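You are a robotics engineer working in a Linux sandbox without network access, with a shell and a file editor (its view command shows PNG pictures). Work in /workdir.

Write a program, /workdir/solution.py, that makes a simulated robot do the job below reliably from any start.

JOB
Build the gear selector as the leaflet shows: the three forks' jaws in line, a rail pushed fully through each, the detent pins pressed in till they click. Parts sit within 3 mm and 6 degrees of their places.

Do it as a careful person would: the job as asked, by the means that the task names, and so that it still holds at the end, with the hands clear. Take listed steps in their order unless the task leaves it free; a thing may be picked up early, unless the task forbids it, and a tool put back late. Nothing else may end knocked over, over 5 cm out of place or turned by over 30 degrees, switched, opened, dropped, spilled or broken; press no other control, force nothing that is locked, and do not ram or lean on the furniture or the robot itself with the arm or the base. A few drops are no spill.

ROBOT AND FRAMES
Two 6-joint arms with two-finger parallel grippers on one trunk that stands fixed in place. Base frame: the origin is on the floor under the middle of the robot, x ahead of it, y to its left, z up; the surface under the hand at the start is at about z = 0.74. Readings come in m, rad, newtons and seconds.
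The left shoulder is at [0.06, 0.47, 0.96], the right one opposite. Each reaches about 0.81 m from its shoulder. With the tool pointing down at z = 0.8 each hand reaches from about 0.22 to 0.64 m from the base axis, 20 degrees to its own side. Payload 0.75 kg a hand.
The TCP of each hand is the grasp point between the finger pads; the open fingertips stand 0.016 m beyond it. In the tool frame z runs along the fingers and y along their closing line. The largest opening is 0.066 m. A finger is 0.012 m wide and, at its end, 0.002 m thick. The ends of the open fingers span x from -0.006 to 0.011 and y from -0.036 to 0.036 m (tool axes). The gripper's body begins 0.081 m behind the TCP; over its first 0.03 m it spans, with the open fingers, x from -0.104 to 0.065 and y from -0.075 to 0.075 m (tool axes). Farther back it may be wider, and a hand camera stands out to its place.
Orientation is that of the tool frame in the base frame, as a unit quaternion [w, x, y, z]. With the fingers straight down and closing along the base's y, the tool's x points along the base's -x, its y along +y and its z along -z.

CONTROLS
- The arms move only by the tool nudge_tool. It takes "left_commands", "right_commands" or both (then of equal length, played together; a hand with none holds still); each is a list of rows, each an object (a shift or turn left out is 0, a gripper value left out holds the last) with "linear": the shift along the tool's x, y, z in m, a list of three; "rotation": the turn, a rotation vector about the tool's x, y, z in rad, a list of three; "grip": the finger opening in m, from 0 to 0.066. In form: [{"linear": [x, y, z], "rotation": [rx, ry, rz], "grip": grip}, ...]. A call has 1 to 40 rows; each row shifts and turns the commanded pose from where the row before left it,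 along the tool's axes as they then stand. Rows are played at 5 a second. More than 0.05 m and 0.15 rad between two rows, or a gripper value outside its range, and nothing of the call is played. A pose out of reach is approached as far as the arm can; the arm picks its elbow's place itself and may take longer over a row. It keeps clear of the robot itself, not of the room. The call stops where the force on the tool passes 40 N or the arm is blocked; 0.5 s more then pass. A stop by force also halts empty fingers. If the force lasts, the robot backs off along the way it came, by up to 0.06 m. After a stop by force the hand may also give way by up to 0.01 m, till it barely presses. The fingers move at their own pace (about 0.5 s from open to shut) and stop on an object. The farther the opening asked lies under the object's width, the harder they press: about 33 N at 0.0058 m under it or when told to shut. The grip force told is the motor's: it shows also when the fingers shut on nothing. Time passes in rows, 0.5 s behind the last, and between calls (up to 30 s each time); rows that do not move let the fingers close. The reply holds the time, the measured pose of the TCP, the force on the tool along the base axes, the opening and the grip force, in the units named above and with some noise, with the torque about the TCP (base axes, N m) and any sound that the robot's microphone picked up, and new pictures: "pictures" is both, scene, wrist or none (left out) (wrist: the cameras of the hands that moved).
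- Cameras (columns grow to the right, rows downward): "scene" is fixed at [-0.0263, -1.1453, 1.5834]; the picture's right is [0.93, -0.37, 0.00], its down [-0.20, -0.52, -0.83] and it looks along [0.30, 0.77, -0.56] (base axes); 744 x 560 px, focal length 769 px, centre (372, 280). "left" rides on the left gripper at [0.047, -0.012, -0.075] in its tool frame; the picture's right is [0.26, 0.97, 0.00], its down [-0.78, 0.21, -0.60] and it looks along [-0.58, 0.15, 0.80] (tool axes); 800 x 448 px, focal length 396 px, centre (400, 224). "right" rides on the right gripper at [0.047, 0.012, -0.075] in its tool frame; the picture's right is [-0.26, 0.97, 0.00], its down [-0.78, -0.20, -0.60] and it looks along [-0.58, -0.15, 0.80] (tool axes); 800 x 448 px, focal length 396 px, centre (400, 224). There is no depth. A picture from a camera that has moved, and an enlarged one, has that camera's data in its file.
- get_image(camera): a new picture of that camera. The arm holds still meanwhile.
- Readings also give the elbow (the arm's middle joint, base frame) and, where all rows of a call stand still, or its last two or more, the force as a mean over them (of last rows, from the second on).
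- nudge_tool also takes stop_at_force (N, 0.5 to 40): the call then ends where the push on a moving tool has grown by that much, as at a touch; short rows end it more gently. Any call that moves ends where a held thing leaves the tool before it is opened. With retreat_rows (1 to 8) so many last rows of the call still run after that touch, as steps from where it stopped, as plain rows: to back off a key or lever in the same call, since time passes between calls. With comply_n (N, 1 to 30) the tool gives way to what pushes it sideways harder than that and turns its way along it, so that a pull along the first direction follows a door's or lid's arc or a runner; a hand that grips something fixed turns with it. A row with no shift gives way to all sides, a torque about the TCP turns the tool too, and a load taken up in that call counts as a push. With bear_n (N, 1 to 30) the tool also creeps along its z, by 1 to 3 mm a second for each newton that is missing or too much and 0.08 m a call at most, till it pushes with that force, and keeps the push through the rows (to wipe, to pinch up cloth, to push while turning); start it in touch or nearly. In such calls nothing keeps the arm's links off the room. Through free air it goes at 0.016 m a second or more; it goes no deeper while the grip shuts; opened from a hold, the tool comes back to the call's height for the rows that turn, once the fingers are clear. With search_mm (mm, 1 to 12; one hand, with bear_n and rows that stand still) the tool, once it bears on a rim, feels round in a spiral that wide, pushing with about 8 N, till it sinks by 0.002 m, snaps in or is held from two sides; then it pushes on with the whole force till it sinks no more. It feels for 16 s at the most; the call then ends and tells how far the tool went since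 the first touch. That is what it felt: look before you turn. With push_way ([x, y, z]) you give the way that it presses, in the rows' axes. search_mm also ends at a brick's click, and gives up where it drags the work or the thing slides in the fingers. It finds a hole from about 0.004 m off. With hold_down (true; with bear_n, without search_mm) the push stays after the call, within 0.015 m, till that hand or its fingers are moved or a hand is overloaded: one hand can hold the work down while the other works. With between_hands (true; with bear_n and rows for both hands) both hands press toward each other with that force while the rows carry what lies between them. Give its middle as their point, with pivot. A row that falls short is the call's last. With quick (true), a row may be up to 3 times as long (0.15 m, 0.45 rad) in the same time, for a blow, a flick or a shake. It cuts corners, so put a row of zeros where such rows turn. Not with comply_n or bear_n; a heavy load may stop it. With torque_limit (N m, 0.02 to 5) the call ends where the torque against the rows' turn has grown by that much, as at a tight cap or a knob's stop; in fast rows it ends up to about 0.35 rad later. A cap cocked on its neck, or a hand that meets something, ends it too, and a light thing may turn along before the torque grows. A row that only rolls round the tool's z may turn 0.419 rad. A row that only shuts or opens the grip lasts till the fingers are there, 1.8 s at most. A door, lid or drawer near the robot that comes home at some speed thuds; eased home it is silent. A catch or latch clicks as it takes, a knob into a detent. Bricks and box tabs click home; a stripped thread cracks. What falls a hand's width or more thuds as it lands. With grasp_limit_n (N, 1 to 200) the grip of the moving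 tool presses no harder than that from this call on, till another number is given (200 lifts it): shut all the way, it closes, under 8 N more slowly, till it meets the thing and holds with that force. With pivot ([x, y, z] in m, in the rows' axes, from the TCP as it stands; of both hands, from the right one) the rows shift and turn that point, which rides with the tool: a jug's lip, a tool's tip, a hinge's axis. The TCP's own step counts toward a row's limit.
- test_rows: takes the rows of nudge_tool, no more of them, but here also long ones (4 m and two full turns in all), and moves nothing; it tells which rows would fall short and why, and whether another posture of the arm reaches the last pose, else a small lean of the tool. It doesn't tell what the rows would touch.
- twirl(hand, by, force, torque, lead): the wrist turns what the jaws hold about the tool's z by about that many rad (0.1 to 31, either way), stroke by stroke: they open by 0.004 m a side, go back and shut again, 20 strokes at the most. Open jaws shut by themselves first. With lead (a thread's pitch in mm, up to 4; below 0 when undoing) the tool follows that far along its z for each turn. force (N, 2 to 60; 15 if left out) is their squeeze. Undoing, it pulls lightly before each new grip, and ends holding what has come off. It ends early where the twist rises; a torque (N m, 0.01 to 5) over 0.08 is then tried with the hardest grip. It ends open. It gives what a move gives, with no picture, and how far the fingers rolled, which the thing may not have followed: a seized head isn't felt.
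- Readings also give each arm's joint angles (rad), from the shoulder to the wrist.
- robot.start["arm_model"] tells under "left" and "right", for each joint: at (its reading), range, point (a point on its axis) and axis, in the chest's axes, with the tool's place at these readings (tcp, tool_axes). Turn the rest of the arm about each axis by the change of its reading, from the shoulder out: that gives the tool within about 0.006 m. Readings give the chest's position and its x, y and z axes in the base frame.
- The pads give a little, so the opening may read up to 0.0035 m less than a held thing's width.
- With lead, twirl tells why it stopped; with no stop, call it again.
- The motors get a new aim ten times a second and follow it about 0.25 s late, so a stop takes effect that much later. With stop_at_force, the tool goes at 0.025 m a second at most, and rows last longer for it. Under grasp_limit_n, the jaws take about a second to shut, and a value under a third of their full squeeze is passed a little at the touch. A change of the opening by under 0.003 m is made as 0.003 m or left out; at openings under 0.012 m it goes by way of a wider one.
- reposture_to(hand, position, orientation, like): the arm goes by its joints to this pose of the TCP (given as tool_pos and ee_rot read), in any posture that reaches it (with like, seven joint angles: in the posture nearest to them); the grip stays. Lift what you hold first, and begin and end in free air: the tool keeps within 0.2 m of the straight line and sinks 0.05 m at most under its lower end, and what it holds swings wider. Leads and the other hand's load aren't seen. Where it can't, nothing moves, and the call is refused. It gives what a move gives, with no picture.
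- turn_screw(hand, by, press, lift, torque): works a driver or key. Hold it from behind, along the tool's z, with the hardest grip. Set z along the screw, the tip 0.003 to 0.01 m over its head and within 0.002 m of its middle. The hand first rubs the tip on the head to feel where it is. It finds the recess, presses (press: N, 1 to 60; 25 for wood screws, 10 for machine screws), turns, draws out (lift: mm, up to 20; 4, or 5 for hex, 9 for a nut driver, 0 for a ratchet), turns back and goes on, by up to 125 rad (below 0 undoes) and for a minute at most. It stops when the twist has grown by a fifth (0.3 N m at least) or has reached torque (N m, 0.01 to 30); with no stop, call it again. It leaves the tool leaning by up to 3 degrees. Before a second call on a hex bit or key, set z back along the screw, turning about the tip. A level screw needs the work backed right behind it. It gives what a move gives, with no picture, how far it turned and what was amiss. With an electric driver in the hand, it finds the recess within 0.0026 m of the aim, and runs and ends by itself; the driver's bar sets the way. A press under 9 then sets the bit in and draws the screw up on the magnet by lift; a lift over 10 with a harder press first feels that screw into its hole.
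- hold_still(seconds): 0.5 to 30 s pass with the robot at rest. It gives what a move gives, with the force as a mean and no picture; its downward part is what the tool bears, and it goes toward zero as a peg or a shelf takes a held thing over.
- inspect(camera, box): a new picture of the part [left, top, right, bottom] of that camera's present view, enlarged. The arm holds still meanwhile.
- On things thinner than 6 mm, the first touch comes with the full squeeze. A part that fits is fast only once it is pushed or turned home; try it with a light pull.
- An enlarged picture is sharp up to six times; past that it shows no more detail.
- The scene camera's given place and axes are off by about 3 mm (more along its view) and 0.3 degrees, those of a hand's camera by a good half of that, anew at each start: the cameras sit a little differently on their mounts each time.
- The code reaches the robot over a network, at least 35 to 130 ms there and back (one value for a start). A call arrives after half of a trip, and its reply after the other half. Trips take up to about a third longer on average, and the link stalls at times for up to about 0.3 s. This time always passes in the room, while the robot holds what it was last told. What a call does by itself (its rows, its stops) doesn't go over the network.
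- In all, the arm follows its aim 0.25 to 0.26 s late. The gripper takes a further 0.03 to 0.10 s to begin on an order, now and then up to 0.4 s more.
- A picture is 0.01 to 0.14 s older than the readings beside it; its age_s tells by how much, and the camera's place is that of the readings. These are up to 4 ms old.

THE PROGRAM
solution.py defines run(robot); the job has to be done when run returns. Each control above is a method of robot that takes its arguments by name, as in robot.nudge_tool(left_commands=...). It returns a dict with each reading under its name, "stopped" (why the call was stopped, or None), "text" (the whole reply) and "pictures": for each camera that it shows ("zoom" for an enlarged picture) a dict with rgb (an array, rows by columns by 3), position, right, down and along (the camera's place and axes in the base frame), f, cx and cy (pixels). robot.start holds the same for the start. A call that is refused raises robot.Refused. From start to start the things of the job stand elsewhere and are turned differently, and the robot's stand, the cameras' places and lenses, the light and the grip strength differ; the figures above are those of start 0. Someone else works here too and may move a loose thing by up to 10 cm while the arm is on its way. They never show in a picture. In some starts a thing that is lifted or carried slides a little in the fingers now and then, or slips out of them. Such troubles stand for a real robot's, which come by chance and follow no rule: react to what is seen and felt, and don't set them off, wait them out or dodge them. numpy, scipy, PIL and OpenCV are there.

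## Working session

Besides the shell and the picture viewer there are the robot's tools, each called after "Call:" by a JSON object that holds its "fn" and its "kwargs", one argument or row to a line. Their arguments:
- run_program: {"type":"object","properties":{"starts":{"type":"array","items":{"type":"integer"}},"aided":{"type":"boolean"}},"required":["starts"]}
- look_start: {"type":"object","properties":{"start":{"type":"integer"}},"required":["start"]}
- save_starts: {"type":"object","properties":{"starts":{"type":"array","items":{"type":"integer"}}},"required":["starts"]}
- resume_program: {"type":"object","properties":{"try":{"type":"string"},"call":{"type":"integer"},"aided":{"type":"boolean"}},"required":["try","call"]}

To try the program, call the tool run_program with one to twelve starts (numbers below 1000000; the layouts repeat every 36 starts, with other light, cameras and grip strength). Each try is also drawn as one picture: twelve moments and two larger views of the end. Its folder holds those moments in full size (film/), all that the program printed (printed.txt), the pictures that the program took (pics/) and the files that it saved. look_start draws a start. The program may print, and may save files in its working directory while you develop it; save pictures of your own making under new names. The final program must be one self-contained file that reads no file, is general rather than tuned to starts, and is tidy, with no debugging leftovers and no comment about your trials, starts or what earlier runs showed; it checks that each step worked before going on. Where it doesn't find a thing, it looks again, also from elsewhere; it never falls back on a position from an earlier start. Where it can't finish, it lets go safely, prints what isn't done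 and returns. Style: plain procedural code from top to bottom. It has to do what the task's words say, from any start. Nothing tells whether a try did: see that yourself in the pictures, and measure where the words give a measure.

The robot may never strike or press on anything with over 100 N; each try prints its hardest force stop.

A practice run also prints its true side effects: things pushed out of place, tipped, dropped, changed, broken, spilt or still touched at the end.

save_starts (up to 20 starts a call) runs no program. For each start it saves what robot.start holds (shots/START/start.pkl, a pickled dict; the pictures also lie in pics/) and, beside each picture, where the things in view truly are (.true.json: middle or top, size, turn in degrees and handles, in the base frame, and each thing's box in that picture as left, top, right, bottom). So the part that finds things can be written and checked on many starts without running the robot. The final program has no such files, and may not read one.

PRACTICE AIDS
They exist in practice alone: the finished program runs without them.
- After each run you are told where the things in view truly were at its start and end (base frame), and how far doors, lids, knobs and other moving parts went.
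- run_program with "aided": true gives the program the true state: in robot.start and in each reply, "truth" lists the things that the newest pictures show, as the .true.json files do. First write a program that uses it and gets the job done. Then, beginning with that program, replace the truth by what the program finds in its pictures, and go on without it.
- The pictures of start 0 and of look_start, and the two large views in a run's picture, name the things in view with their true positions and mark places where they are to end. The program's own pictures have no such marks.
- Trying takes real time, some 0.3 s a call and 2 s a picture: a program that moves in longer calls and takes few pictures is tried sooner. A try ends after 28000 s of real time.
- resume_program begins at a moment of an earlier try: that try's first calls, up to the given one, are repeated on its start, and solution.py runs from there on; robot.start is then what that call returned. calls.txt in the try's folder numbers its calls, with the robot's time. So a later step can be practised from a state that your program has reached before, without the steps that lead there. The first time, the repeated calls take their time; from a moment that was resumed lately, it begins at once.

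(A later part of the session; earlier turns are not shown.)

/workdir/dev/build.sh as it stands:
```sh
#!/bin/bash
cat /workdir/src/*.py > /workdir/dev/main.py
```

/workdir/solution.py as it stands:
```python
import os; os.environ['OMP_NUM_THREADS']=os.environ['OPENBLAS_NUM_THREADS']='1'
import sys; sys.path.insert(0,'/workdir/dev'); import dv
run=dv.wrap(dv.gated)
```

```bash
cd /workdir; cat src/40_motion.py
```

```text
# ------------------------------------------------------------------------------------------------ motion
# The joints lag behind their aims by a sag and by friction, which depends on the way they last moved. Each
# aim is set ahead by that lag; what error remains is trimmed out on the last stretch of a fine move.

LAG_BY_TORQUE = np.array([0, 3.25, 1.2, 10, 5, 10]) * 1e-3
LAG_MIDDLE = np.array([0, 1.0, 2.0, 0, 0, 0]) * 1e-3
FRICTION = np.array([2.6, 8.0, 6.0, 3.0, 3.0, 2.5]) * 1e-3
FRICTION_BY_TORQUE = np.array([0, 1.65, 0.3, 0, 0, 0]) * 1e-3
FULLY_OPEN = 66.0


def read_joints(reply, hand):
    """The joint readings, which come in coarse steps, refined by the tool's and the elbow's."""
    q = np.array(reply[hand + "_joint angles"])[JOINT_INDEX] * JOINT_SIGN[hand]
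    frames = links(hand, q)
    twists, tool, elbow = joint_twists(frames), frames[-1][:3, 3], frames[2][:3, 3]
    turned = Rotation.from_quat(np.roll(reply[hand + "_ee_rot"], -1)) * Rotation.from_matrix(frames[-1][:3, :3]).inv()
    miss = np.r_[1000 * np.array(reply[hand + "_tool_pos"]) - tool, 1000 * np.array(reply[hand + "_elbow"]) - elbow,
                 turned.as_rotvec(), np.zeros(6)]
    slopes = np.r_[twists[:3] + np.cross(twists[3:].T, tool).T, (twists[:3] + np.cross(twists[3:].T, elbow).T) * (1, 1, 0, 0, 0, 0),
                   twists[3:], np.eye(6)]
    weights = np.repeat([10, 3, 1200, 1600, 1600], 3)
    return q + np.linalg.lstsq(slopes * weights[:, None], miss * weights, rcond=None)[0]


def note(reply):
    """Takes in the readings of a reply."""
    for hand, arm in S.arm.items():
        arm.reading = read_joints(reply, hand)
        arm.opening, arm.force = 1000 * reply[hand + "_opening"], np.array(reply[hand + "_ft_force"])
        if arm.held is not None:
            arm.held.T = tool_pose(hand) @ inv(arm.held.grasp)
    heard = reply["text"].partition("heard:")[2]
    S.clicked = S.clicked or "snap" in heard or "click" in heard
    return reply


def gravity_torques(hand, q):
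    frames = links(hand, q)
    lumps = ((frames[2][:3, 3], 0.80, 2), (frames[3][:3, 3], 0.78, 3), (frames[4][:3, 3], 0.38, 6))
    twists, torques = joint_twists(frames), np.zeros(6)
    for point, mass, joints in lumps:
        weight = -9.81e-3 * mass * Z
        torques[:joints] += (np.r_[weight, np.cross(point, weight)] @ twists)[:joints]
    return torques


def lag(hand, reading, way):
    """Reading less aim for joints that have last moved this way (1 or -1, or 0 for slack ones)."""
    torques = gravity_torques(hand, reading)
    return LAG_MIDDLE + LAG_BY_TORQUE * torques - way * (FRICTION + FRICTION_BY_TORQUE * abs(torques))


def reposture(hand, reading):
    """Goes by the joints to a posture as it reads; this also makes the commanded pose known."""
    arm = S.arm[hand]
    T = links(hand, reading)[-1]
    like = np.insert(reading * JOINT_SIGN[hand], 2, 0.0)
    arm.way = np.sign(reading - arm.reading)
    note(S.robot.reposture_to(hand=hand, position=list(T[:3, 3] / 1000), like=list(like),
                              orientation=list(np.roll(Rotation.from_matrix(T[:3, :3]).as_quat(), 1))))
    arm.command, arm.aim, arm.planned, arm.trim, arm.synced = T, reading, arm.reading, np.eye(4), True


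def rows_to(hand, aim, steady=False):
    """The rows that take the commanded pose on to a posture. The robot keeps four decimals of each.

    The arm follows small turns only in jerks, so a steady move leaves them out.
    """
    arm = S.arm[hand]
    step = to_twist(inv(arm.command) @ arm.trim @ links(hand, aim)[-1])
    if (norm(step[:3]) > 48 or norm(step[3:]) > 0.14) and abs(aim - arm.aim).max() > 0.01:
        return rows_to(hand, (arm.aim + aim) / 2) + rows_to(hand, aim)
    step = np.r_[step[:3].round(1), step[3:].round(4) * (not steady or norm(step[3:]) > 0.009)]
    arm.command, arm.aim = arm.command @ from_twist(step), aim
    return [{"linear": list(step[:3] / 1000), "rotation": list(step[3:])}]


def follow(hand, path, grip=None, steady=False):
    """Moves through true postures, one a row."""
    arm, rows = S.arm[hand], []
    for reading in np.array(path) - S.errors[JOINT_ERRORS[hand]]:
        change = reading - arm.planned
        moving = (change * arm.way > 0) | (abs(change) > 0.002)
        way = np.where(moving, np.sign(change), arm.way)
        ahead = lag(hand, reading, way)
        if not rows and way[1] != arm.way[1]:
            rows += rows_to(hand, np.where(way != arm.way, arm.planned - ahead, arm.aim))
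        rows += rows_to(hand, np.where(moving, reading - ahead, arm.aim), steady)
        arm.planned, arm.way = np.where(moving, reading, arm.planned), way
    if grip is not None:
        rows[0]["grip"] = grip / 1000
    play(hand, rows + [{}])


def play(hand, rows):
    for k in range(0, len(rows), 40):
        reply = note(S.robot.nudge_tool(**{hand + "_commands": rows[k:k + 40]}))
        if reply["stopped"]:
            S.arm[hand].synced = False
            raise Trouble(f"the {hand} arm was stopped: {reply['stopped']}")


def joint_steps(hand, nodes, speed=28.0):
    """Postures along straight joint moves through nodes, so many mm a row, easing in and out.

    With the elbow nearly straight it goes more slowly, as the joints' drag then reads as a large force.
    """
    fine = np.concatenate([np.linspace(a, b, 20, endpoint=False) for a, b in zip(nodes, nodes[1:])] + [nodes[-1:]])
    places = links(hand, fine)[-1][:, :3, 3]
    effort = np.maximum(norm(np.diff(places, axis=0), axis=1), 260 * norm(np.diff(fine, axis=0), axis=1))
    covered = np.r_[0, np.cumsum(effort * np.interp(fine[1:, 2], (0.8, 1.2), (2.5, 1.0)) + 1e-9)]
    count = int(covered[-1] / speed) + 3
    pace = np.minimum(1, np.minimum(np.arange(count) + 1, count - np.arange(count)) / 3)
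    spots = np.cumsum(pace) / pace.sum() * covered[-1]
    return np.array([np.interp(spots, covered, column) for column in fine.T]).T


def straight_steps(hand, start, end, step=8.0):
    """Postures along the straight line between two world poses of the tool."""
    twist = to_twist(inv(start) @ end)
    count = int(max(norm(twist[:3]), 200 * norm(twist[3:])) / step) + 1
    return posture_for(hand, np.array([start @ from_twist(twist * (k + 1) / count) for k in range(count)]))


def go_straight(hand, end, step=8.0, grip=None):
    if not S.arm[hand].synced:
        reposture(hand, S.arm[hand].reading)
    follow(hand, straight_steps(hand, tool_pose(hand), end, step), grip, steady=True)


def about(point, spin):
    """The turn by a rotation vector about a point."""
    return pose(point) @ from_twist(np.r_[NOTHING, spin]) @ pose(-point)


def steer(hand, advance, correction):
    """Moves the aim on by a small shift and a small correction, both in the world; the correction stays."""
    arm, before = S.arm[hand], S.arm[hand].reading
    arm.trim = inv(S.base) @ correction @ S.base @ arm.trim
    step = to_twist(inv(arm.command) @ inv(S.base) @ pose(advance) @ correction @ S.base @ arm.command)
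    step = np.r_[step[:3].round(1), step[3:].round(4)]
    arm.command = arm.command @ from_twist(step)
    arm.aim = solve_joints(hand, inv(arm.trim) @ arm.command)
    play(hand, [{"linear": list(step[:3] / 1000), "rotation": list(step[3:])}, {}])
    arm.planned, arm.way = arm.reading, np.where(abs(arm.reading - before) > 0.0015, np.sign(arm.reading - before), arm.way)


def take_up_play(hand, goal):
    """Moves the shoulder's aim across the joint's wide play if the shoulder has to turn round to reach a pose."""
    arm = S.arm[hand]
    wanted = (posture_for(hand, goal) - posture(hand))[1]
    way = np.sign(wanted)
    slack = way * (arm.reading - lag(hand, arm.reading, way) - solve_joints(hand, arm.command))[1]
    if abs(wanted) > 0.002 and slack > 0.013:
        arm.way[1] = way
        play(hand, rows_to(hand, arm.aim + way * (slack - 0.007) * np.eye(6)[1]))


def creep(hand, end, way, key, step, lead, beyond=0.0, slack=0.0):
    """Steers a key point of the moving tool along the line that leads to a pose, and on beyond it.

    It ends early when the tool is held up and the aim has got ahead by the lead. Sideways errors within the
    slack are left to what guides the tool. Gives the distance that is left.
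    """
    behind, patience = 0.0, 3
    while True:
        tool = tool_pose(hand)
        miss = carry(end, key) - carry(tool, key)
        left, spin = miss @ way, to_twist(end @ inv(tool))[3:]
        aside, there = miss - left * way, left < 0.3 - beyond
        if behind >= (lead if left > 0 else min(lead, 2.5)) or (there and (slack or norm(aside) < 0.9 or not patience)):
            return left
        spin *= 0.8 * (norm(spin) > 0.008 and left > (25 if slack else 3 * step) and behind < step / 2)
        advance, patience = (0, patience - 1) if there else (min(step, max(left + beyond, 0.8)), patience)
        correction = pose(0.6 * max(norm(aside) - slack, 0) * unit(aside)) @ about(carry(tool, key), spin)
        if advance:
            take_up_play(hand, pose(advance * way) @ correction @ tool)
        steer(hand, advance * way, correction)
        resisted = advance * (1.0 if S.arm[hand].force @ way < -3 else 0.4)
        behind = max(0.0, behind + resisted - 1.5 * (carry(tool_pose(hand), key) - carry(tool, key)) @ way)


def feel_in(hand, way):
    """Has the robot feel round for the hole with the peg that it holds, and push it in gently."""
    arm = S.arm[hand]
    ahead = links(hand, posture_for(hand, pose(5 * way) @ tool_pose(hand)) - S.errors[JOINT_ERRORS[hand]])[-1]
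    push_way = unit((inv(links(hand, arm.reading)[-1]) @ ahead)[:3, 3])
    arm.synced = False
    note(S.robot.nudge_tool(**{hand + "_commands": [{}] * 3}, bear_n=9, search_mm=3, push_way=list(push_way)))


def stir(hand, way, key):
    """Wriggles a held fork that has caught on a rim, under the push that it has, till it slips on."""
    start, last = carry(tool_pose(hand), key), np.eye(4)
    across = along_z(NOTHING, way, X)
    for k in range(12):
        wriggle = pose(carry(across @ turn(2, 1.1 * k), (0.5 + 0.3 * k) * X)) @ about(start, (-1) ** k * min(0.02 + 0.005 * k, 0.04) * way)
        steer(hand, NOTHING, wriggle @ inv(last))
        last = wriggle
        if (carry(tool_pose(hand), key) - start) @ way > 1.5:
            break
    steer(hand, NOTHING, inv(last))


def lean_on(hand, key, force):
    """Moves the aim so that the soft joints press a key point of the tool down with a few newtons nearer to a force."""
    arm = S.arm[hand]
    frames = links(hand, arm.reading)
    more = np.clip(force * Z - arm.force, -6, 6) * (0.6, 0.6, 1) / 1000
    torques = np.r_[more, np.cross(carry(frames[-1], key), more)] @ joint_twists(frames)
    play(hand, rows_to(hand, arm.aim - LAG_BY_TORQUE * torques) + [{}])


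def relax(hand):
    """Sets the aim to where the arm pushes on nothing."""
    arm = S.arm[hand]
    if not arm.synced:
        reposture(hand, arm.reading)
    arm.planned, arm.way, arm.trim = arm.reading, np.zeros(6), np.eye(4)
    note(S.robot.nudge_tool(**{hand + "_commands": rows_to(hand, arm.reading - lag(hand, arm.reading, 0)) + [{}]}))


def set_grip(hand, opening):
    note(S.robot.nudge_tool(**{hand + "_commands": [{"grip": opening / 1000}, {}, {}]}))
    return S.arm[hand].opening


def picture_from(camera):
    note(S.robot.hold_still(seconds=0.5))
    return localise(make_view(camera, S.robot.get_image(camera=camera)["pictures"][camera]))


def enlarge(view, corners):
    """An enlarged part of what a camera shows, which has just given this view."""
    zoom = make_view(view.camera, S.robot.inspect(camera=view.camera, box=[int(c) for c in corners])["pictures"]["zoom"])
    zoom.T = view.T @ inv(view.told) @ zoom.told
    return zoom


def close_views(camera, part):
    """A camera's enlarged views of those details of a part that it should see."""
    view, model, views = picture_from(camera), MODELS[part.kind], []
    shown = shown_edges(model, part.T, view, np.concatenate([view.arms, all_screens(part)]))
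    for middle, radius in model.details:
        pixel, depth = project(view, carry(part.T, middle))
        if depth < 25 or (norm(shown.points - middle, axis=1) < radius).sum() < 10:
            continue
        half = view.size * np.clip(radius * view.f / depth / view.size[1], 1 / 12, 1 / 2)
        low = np.clip(pixel - half, 0, view.size - 2 * half)
        if half[1] < 0.4 * view.size[1]:
            views.append(enlarge(view, [*low, *(low + 2 * half)]))
        elif not any(view is other for other in views):
            views.append(view)
    return views
```

```bash
cd /workdir; for r in runs/03[348]_* runs/042_*; do echo -n "$(basename $r):$(grep -c PRESS_PIN $r/log.txt)/$(grep -c -i 'SOUND.*snap' $r/log.txt) "; done; echo; python3 - <<'E'
import glob,re
out=[]
for r in sorted(glob.glob('/workdir/runs/03[348]_*')+glob.glob('/workdir/runs/042_*')):
    F=[];cur=[]
    for l in open(r+'/log.txt'):
        if 'PRESS_PIN' in l: cur=[]
        m=re.search(r'lean.* F \[(.*?)\]',l)
        if m: cur.append(float(m.group(1).split()[-1]))
        if 'snap' in l and 'SOUND' in l: F.append(max(cur) if cur else -1)
    print(r[-12:],F)
E
```

```text
033_start122:3/3 033_start132:3/3 033_start133:3/3 033_start134:2/2 033_start135:3/3 033_start136:3/3 033_start140:3/3 033_start141:3/3 033_start142:3/3 033_start143:3/3 034_start144:3/3 034_start145:3/3 034_start146:3/3 034_start147:3/3 034_start148:3/3 034_start159:3/3 034_start163:3/3 034_start167:3/3 034_start170:3/3 034_start173:3/3 034_start179:3/3 038_start149:3/3 038_start150:0/0 038_start151:2/2 038_start152:3/3 038_start157:3/3 038_start158:3/3 038_start160:3/3 038_start165:3/3 038_start166:3/3 038_start174:3/3 038_start175:3/3 042_start186:3/3 042_start187:3/3 042_start191:5/3 042_start194:3/3 042_start195:3/3 042_start198:3/3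 042_start199:3/3 042_start203:3/3 042_start205:4/3 042_start206:3/3 042_start215:3/3 
033_start122 [19.0, 29.0, 25.0]
033_start132 [25.0, 25.0, 25.0]
033_start133 [14.0, 30.0, 18.0]
033_start134 [18.0, 17.0]
033_start135 [19.0, 17.0, 22.0]
033_start136 [25.0, 24.0, 26.0]
033_start140 [26.0, 19.0, 22.0]
033_start141 [16.0, 20.0, 24.0]
033_start142 [11.0, 23.0, 24.0]
033_start143 [23.0, 22.0, 20.0]
034_start144 [23.0, 14.0, 25.0]
034_start145 [22.0, 22.0, 25.0]
034_start146 [23.0, 25.0, 21.0]
034_start147 [36.0, 21.0, 20.0]
034_start148 [22.0, 13.0, 14.0]
034_start159 [22.0, 26.0, 25.0]
034_start163 [25.0, 12.0, 17.0]
034_start167 [22.0, 24.0, 10.0]
034_start170 [26.0, 19.0, 16.0]
034_start173 [23.0, 29.0, 23.0]
034_start179 [25.0, 21.0, 23.0]
038_start149 [26.0, 27.0, 22.0]
038_start150 []
038_start151 [19.0, 21.0]
038_start152 [14.0, 15.0, 17.0]
038_start157 [12.0, 20.0, -1]
038_start158 [27.0, 23.0, 28.0]
038_start160 [24.0, 27.0, 28.0]
038_start165 [24.0, 26.0, 14.0]
038_start166 [9.0, 28.0, 16.0]
038_start174 [18.0, 19.0, 18.0]
038_start175 [19.0, 12.0, 17.0]
042_start186 [11.0, 26.0, -1]
042_start187 [25.0, 13.0, 19.0]
042_start191 [32.0, 27.0, 28.0]
042_start194 [20.0, 19.0, 14.0]
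042_start195 [22.0, 15.0, 22.0]
042_start198 [20.0, 17.0, 13.0]
042_start199 [23.0, 18.0, 19.0]
042_start203 [18.0, 20.0, 13.0]
042_start205 [24.0, 32.0, 16.0]
042_start206 [39.0, 28.0, 18.0]
042_start215 [11.0, 11.0, 25.0]
```

```bash
cd /workdir; bash dev/build.sh; cp dev/main.py solution.py; cp solution.py dev/final_candidate_1.py; python3 -m pyflakes solution.py 2>&1 | head; grep -n -i -E 'open\(|pickle|/workdir|debug|trial|\bruns?\b|earlier|start [0-9]|TODO|truth|print\(|environ|sleep' solution.py | cut -c1-170; awk '{ if (length($0)>m) m=length($0) } END {print "longest line", m}' solution.py; sed -n 1,60p solution.py
```

```text
python3.13: No module named pyflakes
4:the middle of the black plate, y runs along the rails towards the pin holes, z is up. The housing and the
22:S = Record()  # all that is known during one run
204:    """The convex edges of a solid that runs through rings of corners, counterclockwise about its axis."""
1384:# with the way along which it arrives there and the length of that straight run.
1465:    return Record(kind=kind, T=T, way=way, run=LIFT, home=False)
1503:    steps = np.linspace(0, station.run - short, 4 + int(station.run / 40))
1521:    """Whether a part meets nothing on its run to a station, other than what guides it there."""
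1525:    rooms = [box_distance(points - s * station.way, np.concatenate(boxes)).min() for s in np.linspace(0, station.run, 11)]
1645:    holds = holds_at(Record(kind=kind, T=part.T, way=-Z, run=3.0, home=False), part, TAKING, product(HANDS, range(len(GRASPS[kind]))))
1649:        start, end = Record(kind=kind, T=part.T, way=-way, run=distance, home=False), resting(kind, pose(distance * way) @ part.T, way)
1706:    forks = [Record(kind=kind, T=shift(lane, row, FLOOR) @ turn(2, yaw), way=-Z, run=32.0) for kind, lane, row, yaw
1708:    rails = [Record(kind="rail", T=along_z((lane, WALL_FACE - KNOB_LENGTH, BORE_HEIGHT), Y, -X), way=Y, run=225.0) for lane in LANES[::-1]]
1709:    pins = [Record(kind="pin", T=along_z((lane, PIN_ROW, BRIDGE_TOP + HEAD_LENGTH), -Z, Y), way=-Z, run=38.0) for lane in LANES[::-1]]
1824:BORE_PLAY = 0.6  # a rail runs freely so much higher than it rests
1911:    part, start = arm.held, station.run - (hold.grasp.short if station.home else 0)
1995:    station = Record(kind="rail", T=part.T, way=Y, run=place.run - short, home=False)
2002:        out = place.run
2245:            print("Trouble:", trouble)
2255:    print("Not done: " + ", ".join(left) if left else "The gear selector is built.")
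2258:def run(robot):
2261:        print("Not done: the housing wasn't found, so no part is put in.")
2266:        print("Trouble:", trouble)
longest line 148
"""Builds the gear selector: three forks, then three rails, then three detent pins.

Lengths are in mm and angles in rad. The world frame is the housing's: its origin lies on the bench under
the middle of the black plate, y runs along the rails towards the pin holes, z is up. The housing and the
racks serve as a calibration target, from which the arms' joint errors and the cameras' places are found.
"""
import heapq
from contextlib import contextmanager, suppress
from functools import cache
from itertools import product
from types import SimpleNamespace as Record

import cv2
import numpy as np
from numpy.linalg import inv, norm
from scipy.spatial.transform import Rotation

HANDS = ("left", "right")
OTHER = {"left": "right", "right": "left"}
X, Y, Z = np.eye(3)
DEG = np.pi / 180
S = Record()  # all that is known during one run


class Trouble(Exception):
    """A step that could not be done as planned."""


# ---------------------------------------------------------------------------------------------- geometry

def unit(v):
    return v / np.maximum(norm(v, axis=-1, keepdims=True), 1e-12)


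def pose(p=(0, 0, 0), R=np.eye(3)):
    T = np.eye(4)
    T[:3, :3], T[:3, 3] = R, p
    return T


def shift(x=0.0, y=0.0, z=0.0):
    return pose((x, y, z))


def turn(axis, angle):
    """The turn about coordinate axis 0, 1 or 2; an array of angles gives an array of poses."""
    i, j = (axis + 1) % 3, (axis + 2) % 3
    T = np.zeros(np.shape(angle) + (4, 4))
    T[..., axis, axis] = T[..., 3, 3] = 1
    T[..., i, i] = T[..., j, j] = np.cos(angle)
    T[..., j, i] = np.sin(angle)
    T[..., i, j] = -np.sin(angle)
    return T


def from_twist(x):
    return pose(x[:3], Rotation.from_rotvec(x[3:]).as_matrix())


def to_twist(T):
```

```bash
cd /workdir; cat src/70_plan.py
```

```text
# ---------------------------------------------------------------------------------------------- planning
# A grasp is the tool's pose in a part's frame. A station is a pose at which a part is taken or let go,
# with the way along which it arrives there and the length of that straight run.

HOVER, LIFT = 60.0, 40.0


def make_grasps(kind):
    """The ways to hold a part. Short is how far before its home a part so held has to be let go; with more
    than 100 mm a grasp serves only to shift the part on the bench. With an infinite cost it isn't fit for lifting.
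    """
    grasps = []

    def add(contact, approach, closing, pad, width, cost, short=0.0):
        for side in (1, -1):
            T = along_z(contact, approach, side * closing) @ shift(-3, 0, -pad)
            hand = np.concatenate([HAND_BOXES, finger_boxes(width + 3.5)])
            if box_distance(carry(inv(T), MODELS[kind].edges[:, 0]), hand).min() > 0:
                grasps.append(Record(T=T, width=width, cost=cost, short=short))

    def add_round(z, tilt, depth, width, cost, short, skew=0, aside=0):
        across, along = np.cos(tilt * DEG), np.sin(tilt * DEG)
        pad = 16 - (4 if abs(tilt) > 50 else max(3.0, (depth - 6.5 * abs(along)) / across))
        askew = turn(0, skew * DEG)[:3, :3]
        add(z * Z + aside * Y, askew @ (across, 0, along), askew @ Y, pad, width, cost, short)

    if kind == "pin":
        for tilt in (-45, -30, -15, 0, 15, 25, 35, 45, 60, 75, 90):
            add_round(HEAD_LENGTH / 2, tilt, 7.2, 18, 0, 7.5)
        for tilt in range(-45, 46, 15):
            add_round(HEAD_LENGTH / 2, tilt, 4.5, 18, 2.0, np.inf)
            for z, (depth, cost) in product((0, 3, 9, 12), ((7.2, 1.5), (3.5, 3.5))):
                add_round(z, tilt, depth, 18, cost + abs(z - 6) / 6, np.inf)
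            add_round(HEAD_LENGTH + 8, tilt, 4.5, 12, 3.5, np.inf)
            add_round(PIN_LENGTH / 2, tilt, 7.2, PIN_LENGTH, 2.5, np.inf, 90)
            for aside in (-3, 3) if abs(tilt) <= 15 else ():
                add_round(PIN_LENGTH / 2, tilt, 5.5, PIN_LENGTH, 3.5, np.inf, 90, aside)
            for skew in (-25, 25):
                add_round(HEAD_LENGTH / 2 - 1, tilt, 7.2, 21, 2.5, np.inf, skew)
        for tilt, side in product((-45, 45), (-1, 1)):
            add_round(HEAD_LENGTH / 2, tilt, 5.5, 21, 4.0, np.inf, 21 * side, 0.7 * side)
            add_round(PIN_LENGTH / 2 - 1, tilt, 5.5, PIN_LENGTH + 1, 4.0, np.inf, 90 + 12 * side)
    elif kind == "rail":
        for tilt in range(-45, 46, 15):
            add_round(10, tilt, 7.0, 18, np.inf, 0.0)
            for z, depth in product((34, 50, 155, 178, 211), (5.5, 3.0)):
                add_round(z, tilt, depth, 12, np.inf, np.inf)
            for z, cost in ((48, 4.0), (70, 0), (82, 0.5), (95, 0.8), (110, 1.4), (125, 2.0)):
                add_round(z, tilt, 5.5, 12, cost + 2 * (abs(tilt) > 30), z - 3.0)
            for z in range(64, 140, 12) if abs(tilt) <= 15 else ():
                add_round(z, tilt, 3.0, 12, 3 + abs(z - 100) / 20, np.inf)
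    else:
        crank = 38 * (kind == "cranked fork")
        stem = shift(0.5, 0, 32) @ turn(1, 30 * DEG) if crank else shift(z=32)
        for tilt in np.arange(-120, 121, 15) * DEG:
            add(carry(stem, 19 * Z), (-np.sin(tilt), 0, -np.cos(tilt)), Y, 7, 10, 0)
        for tilt, x in product(np.arange(-75, 76, 15) * DEG, (abs(crank - 33.5),)):
            add((x, 0, 102), (0, np.sin(tilt), -np.cos(tilt)), X, 7, 10.6, 0.5)
            add((x, 0, 102), (np.sin(tilt), 0, -np.cos(tilt)), Y, 7, 12, 0.5 + x / 15)
        for tilt, side in product(np.arange(45, 136, 15) * DEG, (1, -1)):
            approach = np.array([0, side * np.sin(tilt), -np.cos(tilt)])
            add(carry(stem, 13 * Z), stem[:3, :3] @ approach, stem[:3, 0], 10, 22, 1.5)
            add(19 * Z, approach, X, 10, 32, 1.5)
        webs = [(carry(stem, 13 * Z), stem[:3, 0], 22), (19 * Z + 5 * Y, X, 32)]
        webs += [(np.array([crank + x, 0, 102]), X, 10.6) for x in (-33.5, 33.5)]
        webs += [((crank, 0, 96.1) + 34 * ray, ray, 8) for ray in turn(1, np.array([-65, -40, -15, 15, 40, 65]) * DEG)[:, :3, :3] @ -Z]
        for (contact, closing, width), side, tilt in product(webs, (1, -1), np.arange(-45, 46, 15) * DEG):
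            approach = np.sin(tilt) * np.cross(closing, Y) - side * np.cos(tilt) * Y
            add(contact * (1, side, 1), approach, closing, 16 - (4.5 - 6.5 * abs(np.sin(tilt))) / np.cos(tilt), width, 3.0, np.inf)
    return grasps


GRASPS = {kind: make_grasps(kind) for kind in MODELS}


def like_poses(kind, T):
    """The poses in which a part looks the same as at T."""
    if MODELS[kind].round:
        return along_z(T[:3, 3], T[:3, 2], np.cross(Z, T[:3, 2]) + 1e-6 * Y) @ turn(2, np.arange(48) * 7.5 * DEG)
    return T @ turn(2, np.array([0, np.pi] if kind == "straight fork" else [0]))


def resting(kind, T, way=-Z):
    return Record(kind=kind, T=T, way=way, run=LIFT, home=False)


HAND_CORNERS = np.array([b[3] + (b[4] + 5) * signs for b in HAND_BOXES[:3] for signs in product((-1, 1), repeat=3)])


def strain(hand, paths, opening):
    """A cost for each path of tool poses; it grows near the joints' limits and is infinite beyond them."""
    tips = [(x, side * (opening / 2 + 3), 16) for x in (-3, 9.5) for side in (-1, 1)]
    heights = paths[..., 0, 2, :3] @ np.r_[HAND_CORNERS, tips].T + paths[..., 0, 2, 3:]
    upright = (heights.min(-1) > 0.3) & (paths[..., 0, 2, 2] < -0.12)
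    readings = posture_for(hand, paths[upright]) - S.errors[JOINT_ERRORS[hand]]
    spare = np.minimum(readings - JOINT_LOW, JOINT_HIGH - readings).min(1)
    possible = (spare.min(1) > 0.04) & (abs(np.diff(readings, axis=1)) < 0.6).all((1, 2))
    costs = np.full(upright.shape, np.inf)
    costs[upright] = np.where(possible, 8 * (np.maximum(0.45 - spare, 0) ** 2).sum(1) + 1 + paths[upright][:, 0, 2, 2], np.inf)
    return costs


def crowding(hand, path, opening, boxes):
    """A cost for the tightness of a path of tool poses; infinite if it would touch something."""
    Q = posture_for(hand, path)
    room = -1 if clearance(hand, Q[:1], opening, boxes) < -S.squeeze else clearance(hand, Q, opening, boxes) + S.squeeze
    return np.inf if room < 0 else 6 * np.exp(-room / 2.5)


def backing(tools, distance=HOVER):
    """For each tool pose, the path straight back from it."""
    return tools[..., None, :, :] @ np.array([shift(z=-d) for d in distance * np.array([0, 0.15, 0.35, 0.65, 1])])


def best_hold(hand, grasp, station, part, spares):
    """The best way for a hand with this grasp to serve a station, or None. Spares are openings beyond the width."""
    short = grasp.short if station.home else 0
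    if short > 100:
        return None
    poses = pose(-short * station.way) @ like_poses(station.kind, station.T)
    tools = poses @ grasp.T
    steps = np.linspace(0, station.run - short, 4 + int(station.run / 40))
    loaded, empty = np.array([pose(-s * station.way) for s in steps]) @ tools[:, None], backing(tools)
    costs = (strain(hand, loaded, grasp.width) + strain(hand, empty, grasp.width + min(spares))) / 2
    best, boxes = None, obstacles(hand, part) if costs.min() < np.inf else None
    for k in np.argsort(costs):
        if costs[k] >= (np.inf if best is None else best.cost - 0.5):
            break
        cost = costs[k] + crowding(hand, loaded[k], grasp.width, boxes)
        if cost < np.inf:
            around = np.concatenate([boxes, carry_boxes(poses[k], MODELS[station.kind].boxes)] if not MODELS[station.kind].round else [boxes])
            tightness, spare = min((crowding(hand, empty[k], grasp.width + spare, around) + 6 / spare, spare) for spare in spares
                                   if strain(hand, empty[k:k + 1], grasp.width + spare)[0] < np.inf)
            if cost + tightness < (np.inf if best is None else best.cost):
                best = Record(hand=hand, grasp=grasp, T=poses[k], way=station.way, opening=grasp.width + spare, cost=cost + tightness)
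    return best


def run_is_free(station, part):
    """Whether a part meets nothing on its run to a station, other than what guides it there."""
    boxes = [leaflet_boxes()] + [FIXTURES.boxes] * (not station.home)
    boxes += [carry_boxes(p.T, MODELS[p.kind].boxes) for p in S.parts if p is not part and not (station.home and p.done)]
    points = carry(station.T, MODELS[station.kind].edges[::2, 0])
    rooms = [box_distance(points - s * station.way, np.concatenate(boxes)).min() for s in np.linspace(0, station.run, 11)]
    return min(rooms[1:]) > min(rooms[0], 0) - 1.5 and rooms[-1] > 3


TAKING, LEAVING = (18, 9, 5), (10, 6)


def holds_at(station, part, spares, only=None):
    """For each hand and grasp that can serve a station, its best hold."""
    keys = only if only is not None else [(hand, k) for hand in HANDS for k, grasp in enumerate(GRASPS[station.kind]) if grasp.cost < np.inf]
    found = {(hand, k): best_hold(hand, GRASPS[station.kind][k], station, part, spares) for hand, k in keys}
    return {key: hold for key, hold in found.items() if hold is not None}


def takes_of(part):
    """The holds with which a part can be lifted: straight up, or aslant from under something."""
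    for slant, bearing in [(0, 0)] + list(product((35, 65), range(0, 360, 45))):
        station = resting(part.kind, part.T, (turn(2, bearing * DEG) @ turn(1, slant * DEG))[:3, :3] @ -Z)
        if run_is_free(station, part):
            return holds_at(station, part, TAKING)
    return {}


def leaves_at(place, part):
    return holds_at(place, part, LEAVING) if run_is_free(place, part) else {}


def cheapest(choices):
    return min((choice for choice in choices if choice is not None), key=lambda choice: choice.cost, default=None)


def join(takes, leaves, station, part):
    """The cheapest move of a part to a station that uses one grasp from start to end, or None."""
    return cheapest(Record(part=part, take=takes[key], leave=leaves[key], station=station, dragged=False,
                           cost=takes[key].cost + leaves[key].cost + takes[key].grasp.cost) for key in takes if key in leaves)


def bench_stations(part, lying=False):
    """Free places on the bench for a part, each with a cost for being tight or far from the housing."""
    kind, model = part.kind, MODELS[part.kind]
    if model.round:
        attitudes = [along_z(9 * Z, (1, 0, -0.0145 * (kind == "rail")), Y)]
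    else:
        attitudes = [shift(z=13.9) @ turn(0, side * 94.1 * DEG) for side in (1, -1)] if lying else [np.eye(4)]
    boxes = np.concatenate([obstacles("left", part), obstacles("right", part)])
    stations, random = [], np.random.default_rng(len(S.fixes))
    outline = np.r_[model.boxes[:, 3], model.edges[::40, 0]]
    for _ in range(2000):
        T = attitudes[random.integers(len(attitudes))]
        spot = carry(S.base, np.array([random.uniform(270, 580), random.uniform(-430, 430), BENCH_HEIGHT])) * (1, 1, 0)
        T = pose(spot) @ turn(2, random.uniform(0, 2 * np.pi)) @ pose(-carry(T, model.middle) * (1, 1, 0)) @ T
        room = box_distance(carry(T, outline), boxes).min()
        if room > 22 and on_bench(carry(T, outline) - 35 * S.base[:3, 0]).all():
            stations.append(resting(kind, T))
            stations[-1].cost = norm(spot) / 250 + max(60 - room, 0) / 20
    return sorted(stations, key=lambda station: station.cost)


@contextmanager
def imagining(parts):
    """Lets the planning work on another state of the bench for a while."""
    real, S.parts = S.parts, parts
    try:
        yield
    finally:
        S.parts = real


def plan_relay(part, takes, leaves, later, lying=False):
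    """A move to a spot on the bench from which, with the parts as they stand later, one of the leaves can follow."""
    stations = bench_stations(part, lying) if takes and leaves else []
    if not stations:
        return None
    poses = np.array([like_poses(part.kind, station.T) for station in stations])[:, :, None]

    def estimates(holds):
        return np.array([strain(hold.hand, poses @ hold.grasp.T, hold.grasp.width + 10).min(1) + hold.cost + hold.grasp.cost
                         for hold in holds.values()]).T

    def handiest(holds, costs):
        return [list(holds)[k] for k in np.argsort(costs)[:5] if costs[k] < np.inf]

    there, onward, moves = estimates(takes), estimates(leaves), []
    for k in np.argsort(there.min(1) + onward.min(1) + [station.cost for station in stations])[:150]:
        first = join(takes, holds_at(stations[k], part, LEAVING[:1], handiest(takes, there[k])), stations[k], part)
        with imagining(later):
            second = first and join(holds_at(stations[k], part, TAKING[:1], handiest(leaves, onward[k])), leaves, stations[k], part)
        if second:
            first.cost += second.cost
            moves.append(first)
        if len(moves) == 4:
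            break
    return cheapest(moves)


def loose_parts(*kinds):
    return [part for part in S.parts if part.kind in (kinds or MODELS) and not part.done]


def plan_righting(part, takes):
    """A move that lays a fallen fork where it can be taken and stood up again, or None."""
    if MODELS[part.kind].round or not takes:
        return None
    lifting = [(hand, k) for hand in HANDS for k, grasp in enumerate(GRASPS[part.kind]) if abs(grasp.T[1, 2]) > 0.6 > abs(grasp.T[2, 1])]
    leaves = {key: hold for station in bench_stations(part)[:12] for key, hold in holds_at(station, part, LEAVING[:1], lifting).items()}
    return plan_relay(part, takes, leaves, S.parts, lying=True)


def plan_move(place):
    """The next move that brings a loose part towards a place, straight there or by way of the bench; or None."""
    options = [(part, takes_of(part), leaves_at(place, part)) for part in loose_parts(place.kind)]
    move = cheapest(join(takes, leaves, place, part) for part, takes, leaves in options)
    if move is None or move.cost > min(hold.cost for _, _, leaves in options for hold in leaves.values()) + 4:
        move = cheapest([move] + [plan_relay(part, takes, leaves, S.parts) for part, takes, leaves in options if not part.relayed or move is None])
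    return move or cheapest(plan_righting(part, takes) for part, takes, leaves in options if leaves)


def plan_drag(part):
    """A move that drags a part over the bench to where it can be lifted, or None."""
    kind, moves = part.kind, []
    holds = holds_at(Record(kind=kind, T=part.T, way=-Z, run=3.0, home=False), part, TAKING, product(HANDS, range(len(GRASPS[kind]))))
    heading = np.arctan2(part.T[1, 2], part.T[0, 2])
    for distance, bearing in product((60, 120), heading + np.arange(8) * 45 * DEG):
        way = turn(2, bearing)[:3, 0]
        start, end = Record(kind=kind, T=part.T, way=-way, run=distance, home=False), resting(kind, pose(distance * way) @ part.T, way)
        if not (holds and run_is_free(start, part) and on_bench(carry(end.T, MODELS[kind].edges[::40, 0])).all()
                and abs(gap_under(kind, end.T, part)) < 3.5):
            continue
        takes = holds_at(start, part, TAKING, sorted(holds, key=lambda key: holds[key].cost)[:8])
        for take in sorted(takes.values(), key=lambda hold: hold.cost):
            leave = Record(T=pose(distance * way) @ take.T, way=way, grasp=take.grasp)
            back = backing(leave.T @ take.grasp.T)
            if strain(take.hand, back[None], take.opening)[0] + crowding(take.hand, back, take.opening, obstacles(take.hand, part)) < np.inf:
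                moved = Record(kind=kind, T=end.T, done=False)
                with imagining([moved if other is part else other for other in S.parts]):
                    later = [hold.cost + hold.grasp.cost for hold in takes_of(moved).values()]
                if later:
                    moves.append(Record(part=part, take=take, leave=leave, station=end, dragged=True, cost=take.cost + min(later) + distance / 100))
                break
    return cheapest(moves)


def foreseen(part):
    """The last place of a part's kind, and the parts as they will stand by its turn."""
    last = max(k for k, place in enumerate(PLACES) if place.kind == part.kind)
    return PLACES[last], [Record(kind=place.kind, T=place.T, done=True) for place in PLACES[:last]] + [part]


def plan_shift(part, takes):
    """A move that puts a part where it will be easy to take when its turn comes, or None."""
    place, later = foreseen(part)
    with imagining(later):
        leaves = leaves_at(place, part)
    return plan_relay(part, takes, leaves, later) or plan_righting(part, takes)


def next_move(place):
    """The move to make for a place, or None. A part that would be shut in later, or that is in the way, is moved first."""
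    for part in loose_parts("rail", "pin"):
        if part.handy or part.relayed:
            continue
        with imagining(foreseen(part)[1]):
            later = min((hold.cost + hold.grasp.cost for hold in takes_of(part).values()), default=np.inf)
        part.handy = later < 8
        takes = {} if part.handy else {key: hold for key, hold in takes_of(part).items() if hold.cost + hold.grasp.cost < later - 3}
        if takes:
            direct = join(takes, leaves_at(place, part), place, part) if part.kind == place.kind else None
            move = direct or plan_shift(part, takes)
            if move is not None:
                return move
    move = plan_move(place) or cheapest(plan_drag(part) for part in loose_parts(place.kind))
    for blocker in loose_parts():
        if move is None and any(part is not blocker and norm(middle_of(part) - middle_of(blocker)) < 300 for part in loose_parts(place.kind)):
            with imagining([part for part in S.parts if part is not blocker]):
                freed = plan_move(place)
            move = freed and plan_shift(blocker, takes_of(blocker))
    return move


def make_places():
    """The parts' homes in the leaflet's order."""
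    forks = [Record(kind=kind, T=shift(lane, row, FLOOR) @ turn(2, yaw), way=-Z, run=32.0) for kind, lane, row, yaw
             in zip(("cranked fork", "straight fork", "cranked fork"), LANES, POCKET_ROWS, (0, 0, np.pi))]
    rails = [Record(kind="rail", T=along_z((lane, WALL_FACE - KNOB_LENGTH, BORE_HEIGHT), Y, -X), way=Y, run=225.0) for lane in LANES[::-1]]
    pins = [Record(kind="pin", T=along_z((lane, PIN_ROW, BRIDGE_TOP + HEAD_LENGTH), -Z, Y), way=-Z, run=38.0) for lane in LANES[::-1]]
    for place in forks + rails + pins:
        place.home, place.name = True, f"the {('near', 'middle', 'far')[LANES.index(place.T[0, 3])]} lane's {place.kind}"
    return forks + rails + pins
```

Call:
{"fn": "run_program", "kwargs": {
  "starts": [500,501,502,503,504]
}}

```text
start 500: the program ran to its end; ended at 2889 s after 1575 calls; force stops 0; side effects: none; picture: runs/043_start500/film.png
truly, at the start (base frame, m): cranked fork middle [0.455, 0.225, 0.799], turned 0.0 degrees; straight fork middle [0.405, 0.351, 0.795], turned -167.0 degrees; cranked fork middle [0.515, 0.225, 0.799], turned 0.0 degrees; shift rail middle [0.458, -0.281, 0.762], turned -90.0 degrees; shift rail middle [0.5, -0.281, 0.762], turned -90.0 degrees; shift rail middle [0.37, -0.283, 0.747], turned -111.0 degrees; detent pin middle [0.59, 0.162, 0.749], turned -37.0 degrees; detent pin middle [0.412, 0.124, 0.749], turned 7.0 degrees; detent pin middle [0.498, -0.04, 0.749], turned 37.0 degrees; leaflet middle [0.68, -0.127, 0.873], turned -83.0 degrees
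truly, at the end (base frame, m): cranked fork middle [0.377, -0.072, 0.815], turned 90.0 degrees; straight fork middle [0.37, -0.03, 0.815], turned 90.0 degrees; cranked fork middle [0.362, 0.012, 0.815], turned -90.0 degrees; shift rail middle [0.408, -0.023, 0.78], turned -90.0 degrees; shift rail middle [0.332, -0.023, 0.78], turned -90.0 degrees; shift rail middle [0.37, -0.023, 0.78], turned -90.0 degrees; detent pin middle [0.408, 0.06, 0.798], turned 162.0 degrees; detent pin middle [0.332, 0.06, 0.798], turned 81.0 degrees; detent pin middle [0.37, 0.06, 0.799], turned 176.0 degrees
Trouble: the rail isn't where it was
The gear selector is built.

start 501: the program ran to its end; ended at 2834 s after 1658 calls; force stops 0; side effects: none; picture: runs/043_start501/film.png
truly, at the start (base frame, m): cranked fork middle [0.505, 0.125, 0.799], turned 0.0 degrees; straight fork middle [0.535, 0.013, 0.795], turned 104.0 degrees; cranked fork middle [0.565, 0.125, 0.799], turned 0.0 degrees; shift rail middle [0.371, -0.325, 0.747], turned 43.0 degrees; shift rail middle [0.557, -0.143, 0.747], turned 79.0 degrees; shift rail middle [0.592, -0.381, 0.762], turned -90.0 degrees; detent pin middle [0.316, -0.036, 0.749], turned -20.0 degrees; detent pin middle [0.311, 0.134, 0.749], turned 120.0 degrees; detent pin middle [0.491, 0.223, 0.749], turned 137.0 degrees; leaflet middle [0.738, -0.076, 0.873], turned -93.0 degrees
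truly, at the end (base frame, m): cranked fork middle [0.427, -0.172, 0.815], turned 90.0 degrees; straight fork middle [0.42, -0.13, 0.815], turned 90.0 degrees; cranked fork middle [0.413, -0.088, 0.815], turned -90.0 degrees; shift rail middle [0.458, -0.123, 0.78], turned -90.0 degrees; shift rail middle [0.382, -0.123, 0.78], turned -90.0 degrees; shift rail middle [0.42, -0.123, 0.78], turned -90.0 degrees; detent pin middle [0.458, -0.04, 0.799], turned 166.0 degrees; detent pin middle [0.382, -0.04, 0.798], turned 80.0 degrees; detent pin middle [0.42, -0.04, 0.798], turned 97.0 degrees
Trouble: the left arm was stopped: stopped in row 5 (left hand): the held thing left the tool; the commanded pose is now the measured one
Trouble: the cranked fork has slipped out of the fingers
Trouble: the rail isn't where it was
The gear selector is built.

start 502: the program ran to its end; ended at 2519 s after 1447 calls; force stops 0; side effects: none; picture: runs/043_start502/film.png
truly, at the start (base frame, m): cranked fork middle [0.455, 0.275, 0.799], turned 0.0 degrees; straight fork middle [0.49, 0.079, 0.795], turned 122.0 degrees; cranked fork middle [0.515, 0.275, 0.799], turned 0.0 degrees; shift rail middle [0.458, -0.231, 0.762], turned -90.0 degrees; shift rail middle [0.567, -0.34, 0.747], turned 78.0 degrees; shift rail middle [0.383, -0.283, 0.747], turned -103.0 degrees; detent pin middle [0.323, 0.382, 0.749], turned 96.0 degrees; detent pin middle [0.269, 0.206, 0.749], turned -43.0 degrees; detent pin middle [0.581, 0.12, 0.749], turned -45.0 degrees; leaflet middle [0.73, 0.043, 0.873], turned -93.0 degrees
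truly, at the end (base frame, m): cranked fork middle [0.377, -0.022, 0.815], turned 90.0 degrees; straight fork middle [0.37, 0.02, 0.815], turned 90.0 degrees; cranked fork middle [0.362, 0.062, 0.815], turned -90.0 degrees; shift rail middle [0.37, 0.027, 0.78], turned -90.0 degrees; shift rail middle [0.332, 0.027, 0.78], turned -90.0 degrees; shift rail middle [0.408, 0.027, 0.78], turned -90.0 degrees; detent pin middle [0.408, 0.11, 0.798], turned 160.0 degrees; detent pin middle [0.332, 0.11, 0.798], turned 78.0 degrees; detent pin middle [0.37, 0.11, 0.799], turned 80.0 degrees
The gear selector is built.

start 503: the program ran to its end; ended at 2476 s after 1506 calls; force stops 0; side effects: none; picture: runs/043_start503/film.png
truly, at the start (base frame, m): cranked fork middle [0.505, 0.225, 0.799], turned 0.0 degrees; straight fork middle [0.319, 0.202, 0.795], turned 127.0 degrees; cranked fork middle [0.565, 0.225, 0.799], turned 0.0 degrees; shift rail middle [0.398, -0.158, 0.747], turned -17.0 degrees; shift rail middle [0.426, -0.27, 0.749], turned 170.0 degrees; shift rail middle [0.579, -0.041, 0.747], turned 95.0 degrees; detent pin middle [0.435, 0.312, 0.749], turned -147.0 degrees; detent pin middle [0.279, 0.083, 0.749], turned 6.0 degrees; detent pin middle [0.62, 0.142, 0.749], turned 21.0 degrees
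truly, at the end (base frame, m): cranked fork middle [0.412, 0.012, 0.815], turned -90.0 degrees; straight fork middle [0.42, -0.03, 0.815], turned -90.0 degrees; cranked fork middle [0.427, -0.072, 0.815], turned 91.0 degrees; shift rail middle [0.458, -0.023, 0.78], turned -90.0 degrees; shift rail middle [0.42, -0.023, 0.78], turned -90.0 degrees; shift rail middle [0.382, -0.023, 0.78], turned -90.0 degrees; detent pin middle [0.458, 0.06, 0.798], turned 83.0 degrees; detent pin middle [0.382, 0.06, 0.798], turned -164.0 degrees; detent pin middle [0.42, 0.06, 0.798], turned 164.0 degrees
The gear selector is built.

start 504: the program ran to its end; ended at 2960 s after 1801 calls; force stops 0; side effects: none; picture: runs/043_start504/film.png
truly, at the start (base frame, m): cranked fork middle [0.505, 0.125, 0.799], turned 0.0 degrees; straight fork middle [0.321, 0.251, 0.795], turned -167.0 degrees; cranked fork middle [0.565, 0.125, 0.799], turned 0.0 degrees; shift rail middle [0.515, -0.061, 0.747], turned 93.0 degrees; shift rail middle [0.446, -0.444, 0.747], turned -50.0 degrees; shift rail middle [0.508, -0.301, 0.75], turned -173.0 degrees; detent pin middle [0.304, -0.05, 0.749], turned 27.0 degrees; detent pin middle [0.47, 0.263, 0.749], turned -72.0 degrees; detent pin middle [0.393, -0.249, 0.749], turned -14.0 degrees; leaflet middle [0.775, -0.036, 0.873], turned -83.0 degrees
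truly, at the end (base frame, m): cranked fork middle [0.413, -0.088, 0.815], turned -90.0 degrees; straight fork middle [0.42, -0.13, 0.815], turned 90.0 degrees; cranked fork middle [0.428, -0.172, 0.815], turned 90.0 degrees; shift rail middle [0.458, -0.124, 0.78], turned -90.0 degrees; shift rail middle [0.42, -0.123, 0.78], turned -90.0 degrees; shift rail middle [0.382, -0.123, 0.78], turned -90.0 degrees; detent pin middle [0.42, -0.04, 0.798], turned 172.0 degrees; detent pin middle [0.458, -0.04, 0.798], turned 92.0 degrees; detent pin middle [0.382, -0.04, 0.798], turned -131.0 degrees
Trouble: the right arm was stopped: stopped in row 6 (right hand): the held thing left the tool; the commanded pose is now the measured one
Trouble: the cranked fork has slipped out of the fingers
Trouble: no way to bring a rail to its place
Trouble: the right arm was stopped: stopped in row 2 (right hand): the held thing left the tool; the commanded pose is now the measured one
Trouble: the rail has slipped out of the fingers
The gear selector is built.
```

```bash
cd /workdir; cmp solution.py dev/final_candidate_1.py && cat src/*.py | cmp - solution.py && echo same; ls runs | tail -6; ls runs/043_start504 | head; cat runs/043_start504/printed.txt; grep -c . runs/043_start504/calls.txt; for r in runs/043_*; do echo $r $(grep -c -i snap $r/calls.txt); done; tail -3 runs/043_start504/calls.txt
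```

```text
same
042_start215
043_start500
043_start501
043_start502
043_start503
043_start504
calls.txt
film
film.png
pics
printed.txt
solution.py
Trouble: the right arm was stopped: stopped in row 6 (right hand): the held thing left the tool; the commanded pose is now the measured one
Trouble: the cranked fork has slipped out of the fingers
Trouble: no way to bring a rail to its place
Trouble: the right arm was stopped: stopped in row 2 (right hand): the held thing left the tool; the commanded pose is now the measured one
Trouble: the rail has slipped out of the fingers
The gear selector is built.
1801
runs/043_start500 0
runs/043_start501 0
runs/043_start502 0
runs/043_start503 0
runs/043_start504 0
1799 2959.7 s inspect
1800 2959.9 s inspect
1801 2959.9 s inspect
```

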